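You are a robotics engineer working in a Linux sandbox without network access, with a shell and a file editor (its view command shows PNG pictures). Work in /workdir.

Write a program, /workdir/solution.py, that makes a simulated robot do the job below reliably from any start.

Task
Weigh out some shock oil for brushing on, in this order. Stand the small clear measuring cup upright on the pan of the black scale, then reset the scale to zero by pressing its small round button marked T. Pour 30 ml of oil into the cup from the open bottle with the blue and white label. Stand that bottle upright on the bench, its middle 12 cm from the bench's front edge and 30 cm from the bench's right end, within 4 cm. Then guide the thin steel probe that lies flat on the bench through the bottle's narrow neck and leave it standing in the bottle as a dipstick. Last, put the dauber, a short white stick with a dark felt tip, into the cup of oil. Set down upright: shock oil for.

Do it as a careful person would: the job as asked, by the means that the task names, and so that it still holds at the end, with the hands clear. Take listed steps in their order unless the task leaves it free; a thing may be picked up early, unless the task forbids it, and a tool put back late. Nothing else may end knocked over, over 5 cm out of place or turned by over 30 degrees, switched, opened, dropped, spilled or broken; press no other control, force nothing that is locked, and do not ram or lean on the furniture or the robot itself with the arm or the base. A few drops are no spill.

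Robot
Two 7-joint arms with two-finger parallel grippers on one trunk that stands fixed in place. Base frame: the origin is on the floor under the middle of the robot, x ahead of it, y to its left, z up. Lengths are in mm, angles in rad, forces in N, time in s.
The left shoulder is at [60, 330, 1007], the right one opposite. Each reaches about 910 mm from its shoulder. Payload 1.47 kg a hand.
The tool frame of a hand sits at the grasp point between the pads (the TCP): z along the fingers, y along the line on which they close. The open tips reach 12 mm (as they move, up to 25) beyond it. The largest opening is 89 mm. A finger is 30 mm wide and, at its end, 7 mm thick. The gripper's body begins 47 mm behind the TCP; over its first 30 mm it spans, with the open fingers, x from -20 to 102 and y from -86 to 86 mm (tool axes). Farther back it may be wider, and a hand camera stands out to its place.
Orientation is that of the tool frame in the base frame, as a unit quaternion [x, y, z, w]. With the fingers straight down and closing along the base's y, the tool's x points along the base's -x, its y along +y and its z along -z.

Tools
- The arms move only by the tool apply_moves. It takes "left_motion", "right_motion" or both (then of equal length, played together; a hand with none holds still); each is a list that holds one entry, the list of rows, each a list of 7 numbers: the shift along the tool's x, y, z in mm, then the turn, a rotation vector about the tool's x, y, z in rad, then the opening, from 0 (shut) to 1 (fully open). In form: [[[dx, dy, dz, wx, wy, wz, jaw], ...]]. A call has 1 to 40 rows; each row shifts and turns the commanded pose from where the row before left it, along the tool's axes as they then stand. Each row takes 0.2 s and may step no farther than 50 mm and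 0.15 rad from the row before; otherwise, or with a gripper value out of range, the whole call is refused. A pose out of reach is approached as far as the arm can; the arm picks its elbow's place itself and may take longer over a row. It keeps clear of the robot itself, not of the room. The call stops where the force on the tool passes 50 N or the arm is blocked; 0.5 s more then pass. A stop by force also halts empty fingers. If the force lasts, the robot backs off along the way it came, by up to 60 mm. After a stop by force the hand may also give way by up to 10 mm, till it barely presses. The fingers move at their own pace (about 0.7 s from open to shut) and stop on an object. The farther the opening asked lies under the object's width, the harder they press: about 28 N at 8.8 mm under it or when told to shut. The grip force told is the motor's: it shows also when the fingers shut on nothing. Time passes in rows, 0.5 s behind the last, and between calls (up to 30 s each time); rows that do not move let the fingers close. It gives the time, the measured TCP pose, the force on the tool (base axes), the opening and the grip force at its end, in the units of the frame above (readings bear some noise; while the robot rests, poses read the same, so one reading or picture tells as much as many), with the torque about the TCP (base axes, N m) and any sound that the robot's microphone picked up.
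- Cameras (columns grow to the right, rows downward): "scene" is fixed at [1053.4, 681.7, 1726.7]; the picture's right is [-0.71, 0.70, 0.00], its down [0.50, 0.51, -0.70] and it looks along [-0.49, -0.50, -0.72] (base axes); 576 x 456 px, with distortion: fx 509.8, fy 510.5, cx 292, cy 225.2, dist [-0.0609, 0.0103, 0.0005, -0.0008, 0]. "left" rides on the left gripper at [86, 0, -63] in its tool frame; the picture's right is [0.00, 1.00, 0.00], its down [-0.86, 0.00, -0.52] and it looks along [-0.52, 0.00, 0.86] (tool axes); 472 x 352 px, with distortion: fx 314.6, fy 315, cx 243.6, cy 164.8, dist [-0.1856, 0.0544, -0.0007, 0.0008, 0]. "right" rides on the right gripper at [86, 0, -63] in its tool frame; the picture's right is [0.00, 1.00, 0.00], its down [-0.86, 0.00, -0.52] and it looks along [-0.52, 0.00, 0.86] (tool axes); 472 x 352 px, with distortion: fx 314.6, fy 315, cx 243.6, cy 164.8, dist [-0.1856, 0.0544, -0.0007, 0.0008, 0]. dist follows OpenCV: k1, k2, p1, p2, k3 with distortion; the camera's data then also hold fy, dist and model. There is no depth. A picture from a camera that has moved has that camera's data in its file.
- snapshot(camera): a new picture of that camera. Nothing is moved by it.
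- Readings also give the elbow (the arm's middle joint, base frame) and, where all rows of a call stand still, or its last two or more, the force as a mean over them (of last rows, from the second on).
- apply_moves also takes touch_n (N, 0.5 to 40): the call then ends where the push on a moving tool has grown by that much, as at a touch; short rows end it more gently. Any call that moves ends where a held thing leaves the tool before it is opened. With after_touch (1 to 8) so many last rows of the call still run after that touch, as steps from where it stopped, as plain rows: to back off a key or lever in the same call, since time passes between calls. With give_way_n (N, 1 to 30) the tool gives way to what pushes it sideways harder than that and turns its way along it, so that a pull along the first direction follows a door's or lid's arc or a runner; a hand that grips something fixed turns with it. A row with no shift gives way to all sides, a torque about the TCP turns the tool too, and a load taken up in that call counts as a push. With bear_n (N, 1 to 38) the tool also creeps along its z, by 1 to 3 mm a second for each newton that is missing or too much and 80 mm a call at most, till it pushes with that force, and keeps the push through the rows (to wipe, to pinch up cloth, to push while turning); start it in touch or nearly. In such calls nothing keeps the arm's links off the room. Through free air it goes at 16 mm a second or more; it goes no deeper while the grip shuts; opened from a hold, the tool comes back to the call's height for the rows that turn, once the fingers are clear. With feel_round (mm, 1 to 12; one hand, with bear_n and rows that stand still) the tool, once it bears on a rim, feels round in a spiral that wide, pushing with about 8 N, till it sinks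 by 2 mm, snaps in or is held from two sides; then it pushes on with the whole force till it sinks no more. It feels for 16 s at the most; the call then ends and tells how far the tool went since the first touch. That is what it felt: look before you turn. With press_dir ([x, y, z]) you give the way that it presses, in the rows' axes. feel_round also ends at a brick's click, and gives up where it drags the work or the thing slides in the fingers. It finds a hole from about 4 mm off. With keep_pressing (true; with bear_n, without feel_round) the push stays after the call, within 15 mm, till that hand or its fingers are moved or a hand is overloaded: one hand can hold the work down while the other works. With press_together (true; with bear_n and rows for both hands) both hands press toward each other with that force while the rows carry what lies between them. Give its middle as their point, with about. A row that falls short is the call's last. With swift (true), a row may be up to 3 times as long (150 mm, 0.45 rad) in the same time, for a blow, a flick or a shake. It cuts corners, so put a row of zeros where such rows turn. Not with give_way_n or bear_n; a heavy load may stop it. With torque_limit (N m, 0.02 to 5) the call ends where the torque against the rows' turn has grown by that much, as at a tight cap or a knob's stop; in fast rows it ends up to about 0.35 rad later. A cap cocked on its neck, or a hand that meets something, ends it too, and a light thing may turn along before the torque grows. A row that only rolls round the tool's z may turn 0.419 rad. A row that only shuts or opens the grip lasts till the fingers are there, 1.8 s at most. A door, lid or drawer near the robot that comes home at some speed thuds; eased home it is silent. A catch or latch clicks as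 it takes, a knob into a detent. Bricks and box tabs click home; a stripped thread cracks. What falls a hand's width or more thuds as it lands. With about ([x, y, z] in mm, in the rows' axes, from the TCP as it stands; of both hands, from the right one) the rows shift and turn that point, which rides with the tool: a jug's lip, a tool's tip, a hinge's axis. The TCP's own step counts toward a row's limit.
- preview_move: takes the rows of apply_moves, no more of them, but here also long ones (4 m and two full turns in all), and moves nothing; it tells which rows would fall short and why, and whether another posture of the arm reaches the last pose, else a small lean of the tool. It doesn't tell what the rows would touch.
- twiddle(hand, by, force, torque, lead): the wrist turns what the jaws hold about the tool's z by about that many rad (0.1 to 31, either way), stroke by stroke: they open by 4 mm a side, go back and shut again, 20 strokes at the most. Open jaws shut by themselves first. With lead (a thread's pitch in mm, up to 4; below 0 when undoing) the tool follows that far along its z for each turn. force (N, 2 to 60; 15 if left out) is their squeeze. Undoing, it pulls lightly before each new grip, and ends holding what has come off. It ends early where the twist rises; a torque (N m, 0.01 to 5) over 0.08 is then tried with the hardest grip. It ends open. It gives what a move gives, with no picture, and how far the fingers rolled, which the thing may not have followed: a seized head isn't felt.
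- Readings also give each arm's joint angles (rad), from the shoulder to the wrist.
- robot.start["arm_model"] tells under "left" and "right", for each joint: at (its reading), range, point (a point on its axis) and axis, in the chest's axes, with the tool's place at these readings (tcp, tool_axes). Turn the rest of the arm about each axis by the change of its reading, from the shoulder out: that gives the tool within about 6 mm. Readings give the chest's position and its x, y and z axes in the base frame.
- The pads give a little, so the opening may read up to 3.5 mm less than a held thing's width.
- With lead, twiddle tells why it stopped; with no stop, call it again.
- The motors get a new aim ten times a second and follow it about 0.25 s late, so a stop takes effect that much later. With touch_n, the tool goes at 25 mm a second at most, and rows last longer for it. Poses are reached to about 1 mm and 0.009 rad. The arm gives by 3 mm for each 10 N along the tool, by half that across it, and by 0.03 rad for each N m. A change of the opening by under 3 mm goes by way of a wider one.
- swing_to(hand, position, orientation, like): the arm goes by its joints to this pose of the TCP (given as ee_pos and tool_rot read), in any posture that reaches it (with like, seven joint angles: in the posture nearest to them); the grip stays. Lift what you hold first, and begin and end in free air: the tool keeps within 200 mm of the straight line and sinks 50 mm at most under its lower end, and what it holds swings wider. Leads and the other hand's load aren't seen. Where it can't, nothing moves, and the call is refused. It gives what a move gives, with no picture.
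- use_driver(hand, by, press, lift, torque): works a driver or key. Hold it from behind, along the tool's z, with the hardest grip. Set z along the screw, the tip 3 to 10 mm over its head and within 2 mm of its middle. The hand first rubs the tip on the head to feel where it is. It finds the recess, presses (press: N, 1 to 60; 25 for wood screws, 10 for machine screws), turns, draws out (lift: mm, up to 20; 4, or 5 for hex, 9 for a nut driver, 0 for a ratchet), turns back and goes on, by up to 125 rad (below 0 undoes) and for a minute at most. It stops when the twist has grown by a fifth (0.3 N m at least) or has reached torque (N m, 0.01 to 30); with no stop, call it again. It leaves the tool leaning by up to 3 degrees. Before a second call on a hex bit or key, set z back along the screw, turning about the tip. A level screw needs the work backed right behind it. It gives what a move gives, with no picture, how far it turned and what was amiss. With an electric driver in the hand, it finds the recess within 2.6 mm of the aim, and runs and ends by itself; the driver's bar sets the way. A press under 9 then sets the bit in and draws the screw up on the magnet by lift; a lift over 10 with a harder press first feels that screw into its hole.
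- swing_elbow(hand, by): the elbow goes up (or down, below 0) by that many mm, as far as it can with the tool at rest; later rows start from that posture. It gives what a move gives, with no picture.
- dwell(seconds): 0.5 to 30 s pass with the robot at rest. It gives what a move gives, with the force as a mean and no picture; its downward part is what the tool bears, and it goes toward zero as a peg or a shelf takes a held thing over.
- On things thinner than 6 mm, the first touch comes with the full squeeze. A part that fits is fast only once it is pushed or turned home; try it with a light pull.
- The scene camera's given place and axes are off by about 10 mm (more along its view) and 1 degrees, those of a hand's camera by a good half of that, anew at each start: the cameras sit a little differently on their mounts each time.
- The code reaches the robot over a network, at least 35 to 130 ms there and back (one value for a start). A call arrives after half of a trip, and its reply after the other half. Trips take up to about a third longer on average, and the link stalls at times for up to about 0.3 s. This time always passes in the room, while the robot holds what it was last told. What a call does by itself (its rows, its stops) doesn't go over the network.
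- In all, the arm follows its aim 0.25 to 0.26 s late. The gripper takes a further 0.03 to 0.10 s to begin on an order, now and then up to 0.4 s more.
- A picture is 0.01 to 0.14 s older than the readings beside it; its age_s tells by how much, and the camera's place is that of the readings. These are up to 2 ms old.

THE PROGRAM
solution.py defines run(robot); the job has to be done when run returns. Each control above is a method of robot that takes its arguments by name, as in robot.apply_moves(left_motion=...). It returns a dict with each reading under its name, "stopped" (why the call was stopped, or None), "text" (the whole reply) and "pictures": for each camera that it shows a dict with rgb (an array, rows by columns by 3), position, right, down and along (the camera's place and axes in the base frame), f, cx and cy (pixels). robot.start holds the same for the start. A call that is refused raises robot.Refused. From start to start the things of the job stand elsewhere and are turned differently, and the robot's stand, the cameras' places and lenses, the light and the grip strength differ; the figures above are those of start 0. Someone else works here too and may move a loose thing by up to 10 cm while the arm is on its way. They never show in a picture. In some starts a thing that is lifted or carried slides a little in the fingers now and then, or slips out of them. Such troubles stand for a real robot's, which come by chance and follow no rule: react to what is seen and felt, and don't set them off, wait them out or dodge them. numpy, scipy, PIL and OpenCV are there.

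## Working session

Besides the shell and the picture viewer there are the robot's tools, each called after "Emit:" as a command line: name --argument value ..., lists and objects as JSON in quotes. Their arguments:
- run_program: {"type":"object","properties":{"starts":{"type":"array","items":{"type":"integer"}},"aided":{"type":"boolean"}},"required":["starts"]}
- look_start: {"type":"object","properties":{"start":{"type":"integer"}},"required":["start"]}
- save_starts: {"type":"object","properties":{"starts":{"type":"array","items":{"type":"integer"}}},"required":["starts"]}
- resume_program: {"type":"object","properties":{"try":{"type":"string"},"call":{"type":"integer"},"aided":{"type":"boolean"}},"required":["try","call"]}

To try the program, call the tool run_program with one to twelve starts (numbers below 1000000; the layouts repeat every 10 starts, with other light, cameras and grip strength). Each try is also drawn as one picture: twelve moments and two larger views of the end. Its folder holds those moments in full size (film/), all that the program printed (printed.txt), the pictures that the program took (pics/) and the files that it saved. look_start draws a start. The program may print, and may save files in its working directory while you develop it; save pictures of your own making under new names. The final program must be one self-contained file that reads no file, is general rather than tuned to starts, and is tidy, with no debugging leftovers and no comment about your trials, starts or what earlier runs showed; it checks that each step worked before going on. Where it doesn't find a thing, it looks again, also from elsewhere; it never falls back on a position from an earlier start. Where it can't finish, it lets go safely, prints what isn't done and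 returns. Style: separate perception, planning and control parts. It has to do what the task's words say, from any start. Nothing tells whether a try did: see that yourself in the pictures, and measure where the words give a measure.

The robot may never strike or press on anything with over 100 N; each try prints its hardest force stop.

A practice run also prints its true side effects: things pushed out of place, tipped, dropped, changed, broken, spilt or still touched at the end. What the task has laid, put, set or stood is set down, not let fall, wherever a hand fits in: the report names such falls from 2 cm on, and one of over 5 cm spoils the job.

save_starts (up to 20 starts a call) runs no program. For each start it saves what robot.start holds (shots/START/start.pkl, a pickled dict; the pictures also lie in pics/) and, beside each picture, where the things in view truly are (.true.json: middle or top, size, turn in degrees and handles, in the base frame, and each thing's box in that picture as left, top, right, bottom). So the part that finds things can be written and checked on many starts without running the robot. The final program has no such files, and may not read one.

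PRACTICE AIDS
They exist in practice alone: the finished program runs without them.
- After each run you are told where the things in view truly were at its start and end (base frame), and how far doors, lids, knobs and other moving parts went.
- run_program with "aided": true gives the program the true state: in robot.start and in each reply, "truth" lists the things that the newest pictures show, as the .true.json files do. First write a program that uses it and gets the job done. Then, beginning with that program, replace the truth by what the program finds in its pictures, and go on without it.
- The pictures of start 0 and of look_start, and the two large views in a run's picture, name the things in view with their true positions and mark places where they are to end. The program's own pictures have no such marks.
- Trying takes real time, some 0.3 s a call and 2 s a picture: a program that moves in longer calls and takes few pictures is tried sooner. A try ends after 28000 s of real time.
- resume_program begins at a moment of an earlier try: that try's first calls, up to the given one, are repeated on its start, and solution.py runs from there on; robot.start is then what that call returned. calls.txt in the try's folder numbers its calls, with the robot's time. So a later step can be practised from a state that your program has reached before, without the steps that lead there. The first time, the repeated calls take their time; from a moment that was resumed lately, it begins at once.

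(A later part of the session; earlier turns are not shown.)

```bash
cd /workdir/dev; ls; wc -l src/*.py; cat src/00_head.py src/10_models.py src/20_view.py
```

```text
calls.py
cam0.py
data
dbg.py
e1.py
e2.py
e3.py
e4.py
e5.py
e6.py
e7.py
ed.py
lib0.py
load.py
mkdata.py
mont.py
pd.py
show.py
src
stub.py
t_cal.py
t_dig0.py
t_dig1.py
t_dig2.py
t_disp.py
t_f.py
t_g.py
t_hand.py
t_kin.py
t_l3.py
t_p2.py
t_plan.py
t_pour.py
t_probe.py
t_prof.py
t_r.py
t_r2.py
t_r3.py
t_s1.py
t_s2.py
t_s3.py
t_s4.py
t_s5.py
t_swing.py
   90 src/00_head.py
   83 src/10_models.py
  102 src/20_view.py
  100 src/22_scale.py
   73 src/23_digits.py
  234 src/25_things.py
  261 src/30_plan.py
  190 src/32_steps.py
  101 src/40_control.py
  223 src/50_skills.py
  153 src/60_job.py
 1610 total
"""Weigh out 30 ml of shock oil, then stand the probe in the bottle and the dauber in the cup.

The file has five parts: models of the things, perception, planning, control, and the job.
Lengths are in mm, forces in N, and angles in radians unless a name says degrees.
A pose is a 4 x 4 matrix in the robot's base frame.
"""
import copy
import functools
import itertools
from dataclasses import dataclass, replace

import cv2
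import numpy as np
from scipy import ndimage
from scipy.optimize import least_squares, minimize
from scipy.spatial import cKDTree
from scipy.spatial.transform import Rotation

UP = np.array([0.0, 0.0, 1.0])
HANDS = ("left", "right")


class Trouble(Exception):
    """A step did not work out."""


# ======================================================================================
# Geometry
# ======================================================================================

def unit(vector):
    vector = np.asarray(vector, float)
    return vector / np.linalg.norm(vector, axis=-1, keepdims=True)


def heading(angle):
    return np.array([np.cos(angle), np.sin(angle), 0.0])


def bearing(vector):
    return np.arctan2(vector[1], vector[0])


def turn(rotation_vector):
    return cv2.Rodrigues(np.asarray(rotation_vector, float))[0]


def turn_between(first, second):
    """Rotation vector, in the axes of `first`, that leads from one rotation to another."""
    return Rotation.from_matrix(first[:3, :3].T @ second[:3, :3]).as_rotvec()


def make_pose(position, rotation=np.eye(3)):
    pose = np.eye(4)
    pose[:3, :3], pose[:3, 3] = rotation, position
    return pose


def shifted(pose, shift):
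    return make_pose(pose[:3, 3] + shift, pose[:3, :3])


def carry(pose, points):
    """Points given in the frame `pose`, expressed in that frame's parent."""
    return np.asarray(points, float) @ pose[:3, :3].T + pose[:3, 3]


def tool_axes(yaw, pitch, roll=0.0):
    """Fingers along `yaw`, dipping by `pitch`; without roll the hand's camera is on top."""
    along = np.cos(pitch) * heading(yaw) - np.sin(pitch) * UP
    top = np.sin(pitch) * heading(yaw) + np.cos(pitch) * UP
    return np.column_stack([top, np.cross(along, top), along]) @ turn([0, 0, roll])


def tool_yaw(pose):
    return bearing(np.cross(UP, pose[:3, 1]))


def part_way(start, goal, share):
    position = start[:3, 3] + share * (goal[:3, 3] - start[:3, 3])
    return make_pose(position, start[:3, :3] @ turn(share * turn_between(start, goal)))


def steps_between(start, goal, step, angle):
    """Poses on the straight way from `start` (left out) to `goal`."""
    length, spin = np.linalg.norm(goal[:3, 3] - start[:3, 3]), np.linalg.norm(turn_between(start, goal))
    count = max(1, int(np.ceil(max(length / step, spin / angle) - 1e-9)))
    return [part_way(start, goal, i / count) for i in range(1, count)] + [goal]


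# ======================================================================================
# Models of the things and of the hand
# ======================================================================================

@dataclass(frozen=True)
class Thing:
    """A thing that is round about its own z axis. Its frame lies in the middle of its foot."""
    name: str
    profile: tuple  # (height, radius) from the foot up
    lying: tuple    # how high its axis is at the foot and at the top when it lies

    @property
    def height(self):
        return self.profile[-1][0]

    def radius(self, height):
        return np.interp(height, *zip(*self.profile))

    @functools.cache
    def skin(self):
        """Points on the surface, in the thing's frame."""
        heights = np.linspace(0, self.height, int(self.height / 6) + 2)
        angles = np.linspace(0, 2 * np.pi, 16, endpoint=False)
        return np.array([self.radius(h) * heading(a) + h * UP for h in heights for a in angles])

    def balls(self, pose):
        heights = np.linspace(self.radius(0), self.height - self.radius(self.height), 12)
        return np.c_[carry(pose, np.outer(heights, UP)), self.radius(heights)]

    def distance(self, pose, points):
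        local = (points - pose[:3, 3]) @ pose[:3, :3]
        aside = np.hypot(local[:, 0], local[:, 1]) - self.radius(local[:, 2])
        beyond = np.maximum(local[:, 2] - self.height, -local[:, 2])
        return np.hypot(np.maximum(aside, 0), np.maximum(beyond, 0)) + np.minimum(np.maximum(aside, beyond), 0)


CUP = Thing("cup", ((0, 18.5), (50, 25)), (18.5, 25))
BOTTLE = Thing("bottle", ((0, 16), (3, 18), (68, 18), (75, 16), (82, 12), (85, 12), (85.1, 9.3), (98, 9.3)), (18, 18))
DAUBER = Thing("dauber", ((0, 11), (14, 11), (14.1, 7), (70, 5)), (12, 6))
PROBE = Thing("probe", ((0, 1), (5, 1.7), (78, 1.7), (82, 3.5), (150, 3.5)), (3, 3.5))  # its foot is its tip

# The scale's frame lies in the middle of its display; x leads to the pan, y to the left.
DISPLAY_SIZE = np.array([24.2, 60.2])
SCALE_HEIGHT = 18.0
SCALE_MIDDLE, SCALE_HALF = np.array([85.5, 0, -9]), np.array([110, 85, 9])
PAN = np.array([103.5, 0, 0])
TARE_BUTTON = np.array([0, -55.0, 3])

CLUTTER_HEIGHT = 20.0  # small things that lie about are allowed for everywhere on the bench
CROWDED_FROM = 335.0   # this far behind the display the bench is full of tall things

FULL_GAP = 89.0


def finger_reach(gap):
    """How far the fingertips stand out beyond the TCP; the fingers swing on 55 mm links."""
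    return np.sqrt(55 ** 2 - (gap / 2 - 9) ** 2) - 30


def box_skin(low, high, spacing):
    counts = np.ceil(np.subtract(high, low) / spacing).astype(int) + 1
    grids = [np.linspace(*span) for span in zip(low, high, counts)]
    points = np.stack(np.meshgrid(*grids), -1).reshape(-1, 3)
    return points[np.any(np.isclose(points, low) | np.isclose(points, high), axis=1)]


@functools.cache
def hand_balls(gap):
    """Gripper, camera and flange as balls (x, y, z, radius) in the tool frame."""
    tip, half = finger_reach(gap), gap / 2
    knuckle = np.array([0, 42 + 0.42 * gap, -38 - 0.3 * gap])
    finger = np.vstack([box_skin([-15, half, tip - 11], [15, half + 7, tip], 7.5),
                        box_skin([-15, half, tip - 40], [15, half + 13, tip - 11], 7.5)])
    links = np.vstack([np.linspace([0, half + 9, tip - 46], knuckle, 5), np.linspace(knuckle, [0, 42, -85], 5)])
    body = box_skin([-1, -51, -150], [1, 51, -47], [0.3, 9, 9])
    body[:, 0] *= np.interp(body[:, 2], [-150, -56, -47], [38, 28, 22])
    parts = [(finger, 0), (finger * [1, -1, 1], 0), (links, 11), (links * [1, -1, 1], 11), (body, 0),
             (box_skin([-58, -18, -118], [-33, 18, -80], 9), 0),
             (np.linspace([35, 0, -120], [80, 0, -88], 6), 8), (np.array([[90, 0, -78]]), 23),
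             (np.linspace([0, 0, -165], [0, 0, -265], 6), 42)]
    return np.vstack([np.c_[points, np.full(len(points), radius)] for points, radius in parts])


# ======================================================================================
# Perception: cameras
# ======================================================================================

class View:
    """A picture with its camera. `mount` corrects the camera's given place and axes.

    `tones` holds for each pixel its yellowness, its log brightness, and how far the camera sees there.
    """

    def __init__(self, picture, mount=np.zeros(6)):
        self.rgb = picture["rgb"].astype(np.float32)
        left, _, right = np.linalg.svd(np.column_stack([picture[axis] for axis in ("right", "down", "along")]))
        self.given = make_pose(picture["position"], left @ right)
        self.focal = np.array([picture["f"], picture.get("fy", picture["f"])])
        self.centre = np.array([picture["cx"], picture["cy"]])
        self.distortion = np.array(picture.get("dist", np.zeros(5)), float)
        smooth = cv2.GaussianBlur(self.rgb, (0, 0), 0.7)
        sight = np.pad(np.full_like(smooth[2:-2, 2:-2, 0], 5000), 2)
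        self.tones = np.dstack([yellowness(smooth), np.log(smooth[..., 1] + 10), sight])
        self.remount(mount)

    def remount(self, mount):
        self.mount = mount
        self.pose = self.given @ make_pose(mount[:3], turn(mount[3:]))
        self.eye = self.pose[:3, 3]

    def project(self, points):
        local = (np.asarray(points, float) - self.eye) @ self.pose[:3, :3]
        depth = np.maximum(local[..., 2], 1e-3)
        x, y = np.clip(local[..., 0] / depth, -9, 9), np.clip(local[..., 1] / depth, -9, 9)
        k1, k2, p1, p2, k3 = self.distortion
        square = np.minimum(x * x + y * y, 1.5)
        gain = 1 + square * (k1 + square * (k2 + square * k3))
        bent = [x * gain + 2 * p1 * x * y + p2 * (square + 2 * x * x),
                y * gain + 2 * p2 * x * y + p1 * (square + 2 * y * y)]
        return np.stack(bent, -1) * self.focal + self.centre

    def rays(self, pixels):
        matrix = np.array([[self.focal[0], 0, self.centre[0]], [0, self.focal[1], self.centre[1]], [0, 0, 1]])
        flat = cv2.undistortPointsIter(np.asarray(pixels, float).reshape(-1, 1, 2), matrix, self.distortion,
                                       None, None, (cv2.TERM_CRITERIA_COUNT, 15, 0)).reshape(-1, 2)
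        return unit(np.c_[flat, np.ones(len(flat))] @ self.pose[:3, :3].T)

    def on_level(self, pixels, height):
        rays = self.rays(pixels)
        return self.eye + rays * (height - self.eye[2]) / rays[:, 2:]

    def pixel_size(self, point):
        return np.linalg.norm(point - self.eye) / self.focal[0]

    def sample(self, image, points):
        """Values of `image` where a two-dimensional array of points shows; zero outside the picture."""
        return look_up(image, self.project(points))

    def behind(self, balls):
        """This view with nothing seen through the balls (x, y, z, radius)."""
        sight, depths = self.tones[..., 2].copy(), self.depth(balls[:, :3])
        pixels, radii = self.project(balls[:, :3]).astype(int).tolist(), np.maximum(balls[:, 3] + 2, 4.5)
        for i in np.argsort(-depths):
            if depths[i] > radii[i] + 20:
                cv2.circle(sight, pixels[i], int(radii[i] * self.focal[0] / depths[i]) + 1, depths[i], -1)
        view = copy.copy(self)
        view.tones = np.dstack([self.tones[..., :2], np.minimum(sight, self.tones[..., 2])])
        return view

    def wood(self):
        """Yellowness and log brightness of the bench top."""
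        tones = self.tones[::4, ::4, :2].reshape(-1, 2)
        woody = (tones[:, 0] > 0.32) & (tones[:, 1] > np.percentile(tones[:, 1], 90) - 0.8)
        return np.median(tones[woody], axis=0) if woody.any() else np.array([0.5, 5.3])

    def depth(self, points):
        return (points - self.eye) @ self.pose[:3, 2]

    def covers(self, points, margin):
        """True for the points that lie within about `margin` of the camera's field."""
        local = (points - self.eye) @ self.pose[:3, :3]
        return np.all(np.abs(local[:, :2]) < 1.15 * local[:, 2:] * self.centre / self.focal + margin, axis=1)

    def shows(self, points):
        """True where a two-dimensional array of points is in the picture and not behind the robot."""
        depths = self.depth(points)
        return (depths > 15) & (self.sample(self.tones, points)[..., 2] > depths)


def look_up(image, pixels):
    pixels = pixels.astype(np.float32)
    return cv2.remap(image, pixels[..., 0], pixels[..., 1], cv2.INTER_LINEAR)


def level_grid(frame, xs, ys):
    """Points on the plane z = 0 of `frame`: rows go with `xs` and columns with `ys`."""
    x, y = np.meshgrid(xs, ys, indexing="ij")
    return carry(frame, np.stack([x, y, np.zeros_like(x)], -1))


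def yellowness(rgb):
    return np.log((rgb[..., 0] + 10) / (rgb[..., 2] + 10))
```

```bash
cd /workdir/dev; cat src/25_things.py; cat pd.py t_s1.py
```

```text
# ======================================================================================
# Perception: cup, bottle, dauber and probe
# ======================================================================================

@dataclass(frozen=True)
class Part:
    """A length of a thing whose outline shows in pictures."""
    low: float
    high: float
    step: tuple            # typical change of yellowness and of log brightness into it; 0 where there is no rule
    tones: tuple           # its least and greatest yellowness and log brightness, less those of the wood
    kind: str = "solid"    # of a "sleeve" only the near side shows; of a "clear" part both ends show all round
    sides: int = 5         # points on each side of the outline
    rounds: int = 16       # points on each end
    depth: float = np.inf  # how far inwards its colour reaches

    def contrast(self, inside, outside):
        """From -1 to 1: how well the change across the outline suits this part."""
        best = np.max([(inside - outside)[..., i] / step for i, step in enumerate(self.step) if step], axis=0)
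        return best / (1 + np.abs(best))

    def has_tones(self, tones, wood):
        least, greatest = np.transpose(self.tones) + wood
        return np.all((tones[..., :2] > least) & (tones[..., :2] < greatest), axis=-1)


BLUE, WHITE = ((-2, -0.45), (-1.5, 0)), ((-0.55, -0.1), (-0.7, 0.5))
PARTS = {
    CUP: (Part(0, 50, (-0.08, 0.2), ((-0.26, -0.04), (-0.7, 0)), "clear", sides=7, rounds=24),),
    BOTTLE: (Part(82, 85, (-0.3, 0), BLUE, sides=0, rounds=24, depth=1.4),
             Part(11, 24, (-0.3, 0), BLUE, "sleeve", sides=2), Part(27, 56, (-0.1, 0.3), WHITE, rounds=0)),
    DAUBER: (Part(0, 12.5, (0, -0.3), ((-0.35, 0.1), (-1.7, -0.4)), sides=2),
             Part(20, 70, (-0.1, 0.3), WHITE, sides=8, rounds=8)),
    PROBE: (Part(0, 76, (-0.12, -0.2), ((-0.5, 0), (-1.5, 0.3)), sides=14, rounds=4, depth=1.2),
            Part(84, 150, (-0.12, -0.2), ((-0.55, 0), (-1.5, 0.5)), sides=12, rounds=4, depth=3)),
}


def outline(thing, part, eyes):
    """For each eye, in the thing's frame: points, outward directions there, and which are on the outline."""
    eyes = eyes[:, None]
    low_radius, high_radius = thing.radius([part.low, part.high])
    slope = (high_radius - low_radius) / (part.high - part.low)
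    aside, towards = np.hypot(eyes[..., 0], eyes[..., 1]), np.arctan2(eyes[..., 1], eyes[..., 0])
    cosine = (low_radius + slope * (eyes[..., 2] - part.low)) / aside
    grazing = np.arccos(np.clip(cosine, -1, 1))

    def on_wall(angles, heights):
        radial = np.stack([np.cos(angles), np.sin(angles), np.zeros_like(angles)], -1)
        heights = np.reshape(heights, (-1, 1))
        return radial * (low_radius + slope * (heights - part.low)) + heights * UP, radial

    heights = part.low + (np.arange(part.sides) + 0.5) / max(part.sides, 1) * (part.high - part.low)
    points, radial = on_wall(towards + grazing * np.repeat([-1, 1], part.sides), np.tile(heights, 2))
    pieces = [(points, radial, np.broadcast_to(np.abs(cosine) < 1, points.shape[:2]))]
    angles = np.linspace(-np.pi, np.pi, part.rounds, endpoint=False)
    near = np.abs(angles) < grazing
    for height, way in ((part.low, -1), (part.high, 1)) if part.rounds else ():
        points, radial = on_wall(towards + angles, height)
        outward = unit(np.cross(np.cross(UP, radial), eyes - points))
        outward *= np.sign(np.sum(outward * (way * UP if part.kind == "sleeve" else radial), -1, keepdims=True))
        shown = {"solid": near != (way * (eyes[..., 2] - height) > 0), "sleeve": near, "clear": near | True}
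        pieces.append((points, outward, shown[part.kind]))
    return [np.concatenate(each, axis=1) for each in zip(*pieces)]


def match(thing, poses, views, slack, strict):
    """The summed contrast along each part's outline, and the number of its points seen, for each pose.

    The outline may be off by `slack`. With `strict`, a point counts only if it has the part's own tones.
    """
    totals, counts = np.zeros((2, len(poses), len(PARTS[thing])))
    for view in views:
        near = np.flatnonzero(view.covers(poses[:, :3, 3] + thing.height / 2 * poses[:, :3, 2], thing.height))
        for some in np.array_split(near, len(near) // 2000 + 1) if len(near) else ():
            axes, feet = poses[some, :3, :3].transpose(0, 2, 1), poses[some, None, :3, 3]
            eyes = np.sum(axes * (view.eye - feet), -1)
            for i, part in enumerate(PARTS[thing]):
                points, outward, shown = outline(thing, part, eyes)
                points, outward = points @ axes + feet, outward @ axes
                depths = view.depth(points)
                step = np.maximum(slack, 1.2 * depths / view.focal[0])[..., None]
                inside = view.sample(view.tones, points - np.minimum(step, part.depth) * outward)
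                outside = view.sample(view.tones, points + step * outward)
                shown = shown & (depths > 15) & (np.minimum(inside[..., 2], outside[..., 2]) > depths)
                contrast = part.contrast(inside, outside)
                if strict:
                    contrast = np.where(part.has_tones(inside, view.wood), contrast, -0.1)
                totals[some, i] += np.sum(contrast * shown, axis=1)
                counts[some, i] += shown.sum(axis=1)
    return totals, counts


def likeness(thing, poses, views, slack=0.0, strict=False):
    """From -1 to 1 for each pose; the few points of a hardly seen outline count for little."""
    totals, counts = match(thing, poses, views, slack, strict)
    return totals.sum(axis=1) / (counts.sum(axis=1) + 12)


def certainty(thing, pose, views):
    """How well the least convincing part of the thing shows at `pose`, in its own tones."""
    totals, counts = match(thing, pose[None], views, 2.0, True)
    return np.min(totals / (counts + 5))


def refine(thing, views, to_poses, values, steps, strain=lambda trials: 0):
    """Search ever finer grids round `values`, which `to_poses` turns into poses. Returns the rating and the values."""
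    offsets = np.array(list(itertools.product((0, -1, 1, -2, 2), repeat=len(values)))) * steps
    for share in (1, 0.5, 0.25):
        trials = values + share * offsets
        ratings = likeness(thing, to_poses(trials), views, 1.5 * share) - strain(trials)
        values = trials[np.argmax(ratings)]
    return ratings.max(), values


def peaks(ratings, places, count):
    """The best few of the places, whose first two values are a position, that lie apart from each other."""
    ratings = ratings.copy()
    for _ in range(count):
        best = places[np.argmax(ratings)]
        ratings[np.linalg.norm(places[:, :2] - best[:2], axis=1) < 12] = -np.inf
        yield best


def stack_poses(positions, x_axes, z_axes):
    poses = np.tile(np.eye(4), (len(positions), 1, 1))
    poses[:, :3, 0], poses[:, :3, 1], poses[:, :3, 2], poses[:, :3, 3] = (
        x_axes, np.cross(z_axes, x_axes), z_axes, positions)
    return poses


def standing(room, places):
    """Upright poses at the places (x, y)."""
    return stack_poses(room.grounded(np.pad(places, ((0, 0), (0, 1)))), heading(0), UP)


def lying(room, thing, places):
    """Lying poses, x downwards, at the places: x and y of the middle, and the bearing from the foot to the top."""
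    level = np.c_[np.cos(places[:, 2]), np.sin(places[:, 2]), np.zeros(len(places))]
    slope = (thing.lying[1] - thing.lying[0]) / thing.height
    axes, middles = unit(level + slope * UP), room.grounded(places) + np.mean(thing.lying) * UP
    return stack_poses(middles - thing.height / 2 * axes, unit(slope * level - UP), axes)


def is_upright(pose):
    return pose[2, 2] > 0.9


def grid_round(centre, reach, step):
    span = np.arange(-reach, reach + 1e-6, step)
    return np.array(list(itertools.product(span, span))) + centre[:2]


def standing_candidates(thing, views, room):
    to_poses = functools.partial(standing, room)
    places = room.work_area(4).reshape(-1, 3)[:, :2]
    for place in peaks(likeness(thing, to_poses(places), views, 3.0, strict=True), places, 6):
        yield to_poses(refine(thing, views, to_poses, place, 1.5)[1][None])[0]


def lying_candidates(thing, views, room):
    """Match the thing's shape from above, turned every way, with a map of what differs from the wood."""
    grid = room.work_area(2) + np.mean(thing.lying) * UP
    shown = np.array([view.shows(grid) for view in views])
    odd = [np.clip(((view.wood - view.sample(view.tones, grid)[..., :2]) / [0.15, 0.6]).max(axis=-1), 0, 1)
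           for view in views]
    odd = np.float32(np.sum(odd * shown, axis=0) / np.maximum(shown.sum(axis=0), 1))
    span = 2.0 * np.arange(-(thing.height // 4 + 8), thing.height // 4 + 9)
    patch = level_grid(make_pose(np.zeros(3), room.scale[:3, :3]), span, span)
    yaws = np.arange(0, 2 * np.pi, 7 / thing.height)
    scores = []
    for yaw in yaws:
        along, across = patch @ heading(yaw), patch @ heading(yaw + np.pi / 2)
        beyond = np.maximum(np.abs(across) - thing.radius(along + thing.height / 2), np.abs(along) - thing.height / 2)
        inside, round_it = np.clip(0.5 - beyond / 2, 0, 1), (beyond > 3) & (beyond < 10)
        scores.append(cv2.filter2D(odd, -1, inside / inside.sum() - round_it / round_it.sum()))
    places = np.c_[grid.reshape(-1, 3)[:, :2], yaws[np.argmax(scores, axis=0).ravel()]]
    for place in peaks(np.max(scores, axis=0).ravel(), places, 5):
        for end_for_end in (0, np.pi):
            yield track_lying(thing, views, room, place + [0, 0, end_for_end])[1]


def track_lying(thing, views, room, place):
    to_poses, steps = functools.partial(lying, room, thing), np.array([1.5, 1.5, 3 / thing.height])
    trials = np.array([[*spot, place[2] + spin * steps[2]]
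                       for spot in grid_round(place, 15, 3) for spin in range(-6, 7, 2)])
    best = trials[np.argmax(likeness(thing, to_poses(trials), views, 3.0))]
    rating, place = refine(thing, views, to_poses, best, steps)
    return rating, to_poses(place[None])[0]


def track_standing(thing, views, room, place):
    to_poses, places = functools.partial(standing, room), grid_round(place, 18, 3)
    starts = peaks(likeness(thing, to_poses(places), views, 3.0), places, 2)
    rating, place = max((refine(thing, views, to_poses, each, 1.5) for each in starts), key=lambda entry: entry[0])
    return rating, to_poses(place[None])[0]


def track_thing(thing, views, room, pose):
    """The thing's pose near `pose`, with its likeness."""
    if is_upright(pose):
        return track_standing(thing, views, room, pose[:3, 3])
    return track_lying(thing, views, room, np.append(carry(pose, thing.height / 2 * UP)[:2], bearing(pose[:3, 2])))


def find_thing(thing, views, room, candidates):
    """The most certain of the poses that `candidates` proposes, with its certainty."""
    return max(((certainty(thing, pose, views), pose) for pose in candidates(thing, views, room)),
               key=lambda entry: entry[0])


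def track_held(thing, views, tool, held):
    """The pose in the tool frame, near `held`, of a thing that may have slid or turned between the pads.

    Returns its likeness as well.
    """
    pivot = carry(held, np.dot(15 * UP - held[:3, 3], held[:3, 2]) * UP)

    def to_poses(trials):
        turns = Rotation.from_rotvec(np.outer(trials[:, 3], [0, 1, 0])).as_matrix()
        shifts = trials[:, [1, 2, 0]] @ held[:3, :3].T
        return tool @ stack_poses(pivot + shifts + turns @ (held[:3, 3] - pivot), turns @ held[:3, 0], turns @ held[:3, 2])

    def strain(trials):
        return np.abs(trials) @ [0.0005, 0.002, 0.004, 0.25]

    steps = np.array([1.5, 1.5, 1.0, 1.5 / thing.height])
    trials = np.array(list(itertools.product(np.arange(-48, 13, 3), np.arange(-12, 13, 3), [0],
                                             np.arange(-0.36, 0.361, 0.36 / (thing.height // 10)))))
    starts = peaks(likeness(thing, to_poses(trials), views, 2.5) - strain(trials), trials, 2)
    rating, values = max((refine(thing, views, to_poses, each, steps, strain) for each in [np.zeros(4), *starts]),
                         key=lambda entry: entry[0])
    return rating, np.linalg.inv(tool) @ to_poses(values[None])[0]
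from load import *
RUNS=[os.path.basename(f)[:-4] for f in sorted(glob.glob('/workdir/dev/data/*.pkl'))]
def data(run): return pickle.load(open(f'/workdir/dev/data/{run}.pkl','rb'))
def V(d): return View(d['pic'],d['mount']).behind(d['balls'].astype(float))
def room_of(d):
    r=Room(d['info']['scale']); b=d['truth']['bench front']['top']; r.bench=make_pose([b[0]-125,b[1]-600,r.top]); return r
def tpos(d,T): return np.array(d['truth'][NAMES[T]]['centre'])
def surveys(D):
    out=[]; cur=[]
    for d in D:
        if 'survey' in d['st']:
            cur.append(d)
            if len(cur)==3: out.append(cur); cur=[]
    return out
def draw(v,T,pose,im,z=1):
    for part in PARTS[T]:
        p,o,s=outline(T,part,carry(np.linalg.inv(pose),v.eye)[None]); P=carry(pose,p[0]); sh=v.shows(P[None])[0]
        for q,a in zip(v.project(P[s[0]]),sh[s[0]]): cv2.circle(im,(int((q[0]+.5)*z),int((q[1]+.5)*z)),1,(0,0,255) if a else (0,255,255),-1)
from pd import *
def tp_probe(d):
    t=d['truth']['steel probe']; return np.array([*t['centre'][:2],rad(t['yaw']-90)])
def perr(pose,d):
    c=carry(pose,75*UP)[:2]-tp_probe(d)[:2]; return np.r_[c,np.degrees((bearing(pose[:3,2])-tp_probe(d)[2]+np.pi)%(2*np.pi)-np.pi)]
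if __name__=='__main__':
  for run in RUNS:
    for S in surveys(data(run))[:1]:
        views=[V(d) for d in S]; room=room_of(S[0]); out=[run]
        for T,cand in ((BOTTLE,standing_candidates),(DAUBER,standing_candidates),(CUP,standing_candidates),(PROBE,lying_candidates),(DAUBER,lying_candidates),(CUP,lying_candidates)):
            t=time.time(); F=sorted([(certainty(T,p,views),p) for p in cand(T,views,room)],key=lambda e:-e[0]); tp=tpos(S[-1],T)[:2]
            e=[np.linalg.norm(carry(p,T.height/2*UP)[:2]-tp) for r,p in F]
            good=[(r,p,x) for (r,p),x in zip(F,e) if x<8]; bad=[(r,p) for (r,p),x in zip(F,e) if x>=25]
            out.append(f"{T.name} "+(f"{good[0][0]:.2f} {good[0][2]:.1f}" if good else '')+(str(perr(F[0][1],S[-1])) if T is PROBE else '')+(f" | {bad[0][0]:.2f}" if bad else '')+('!' if e[0]>8 and good else '')+f" {time.time()-t:.0f}s")
            if good and cand is standing_candidates: views=[v.behind(T.balls(good[0][1])) for v in views]
        print(*out,sep='  ')
  for run in RUNS:
    for d in data(run):
        if 'stand_probe' in d['st'] and 'reach_for' in d['st']:
            v=V(d); room=room_of(d); r,p=track_lying(PROBE,[v],room,tp_probe(d)+[5,-6,0.05]); print(run,d['i'],round(r,2),round(certainty(PROBE,p,[v]),2),perr(p,d),end=' | ')
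    print()
```

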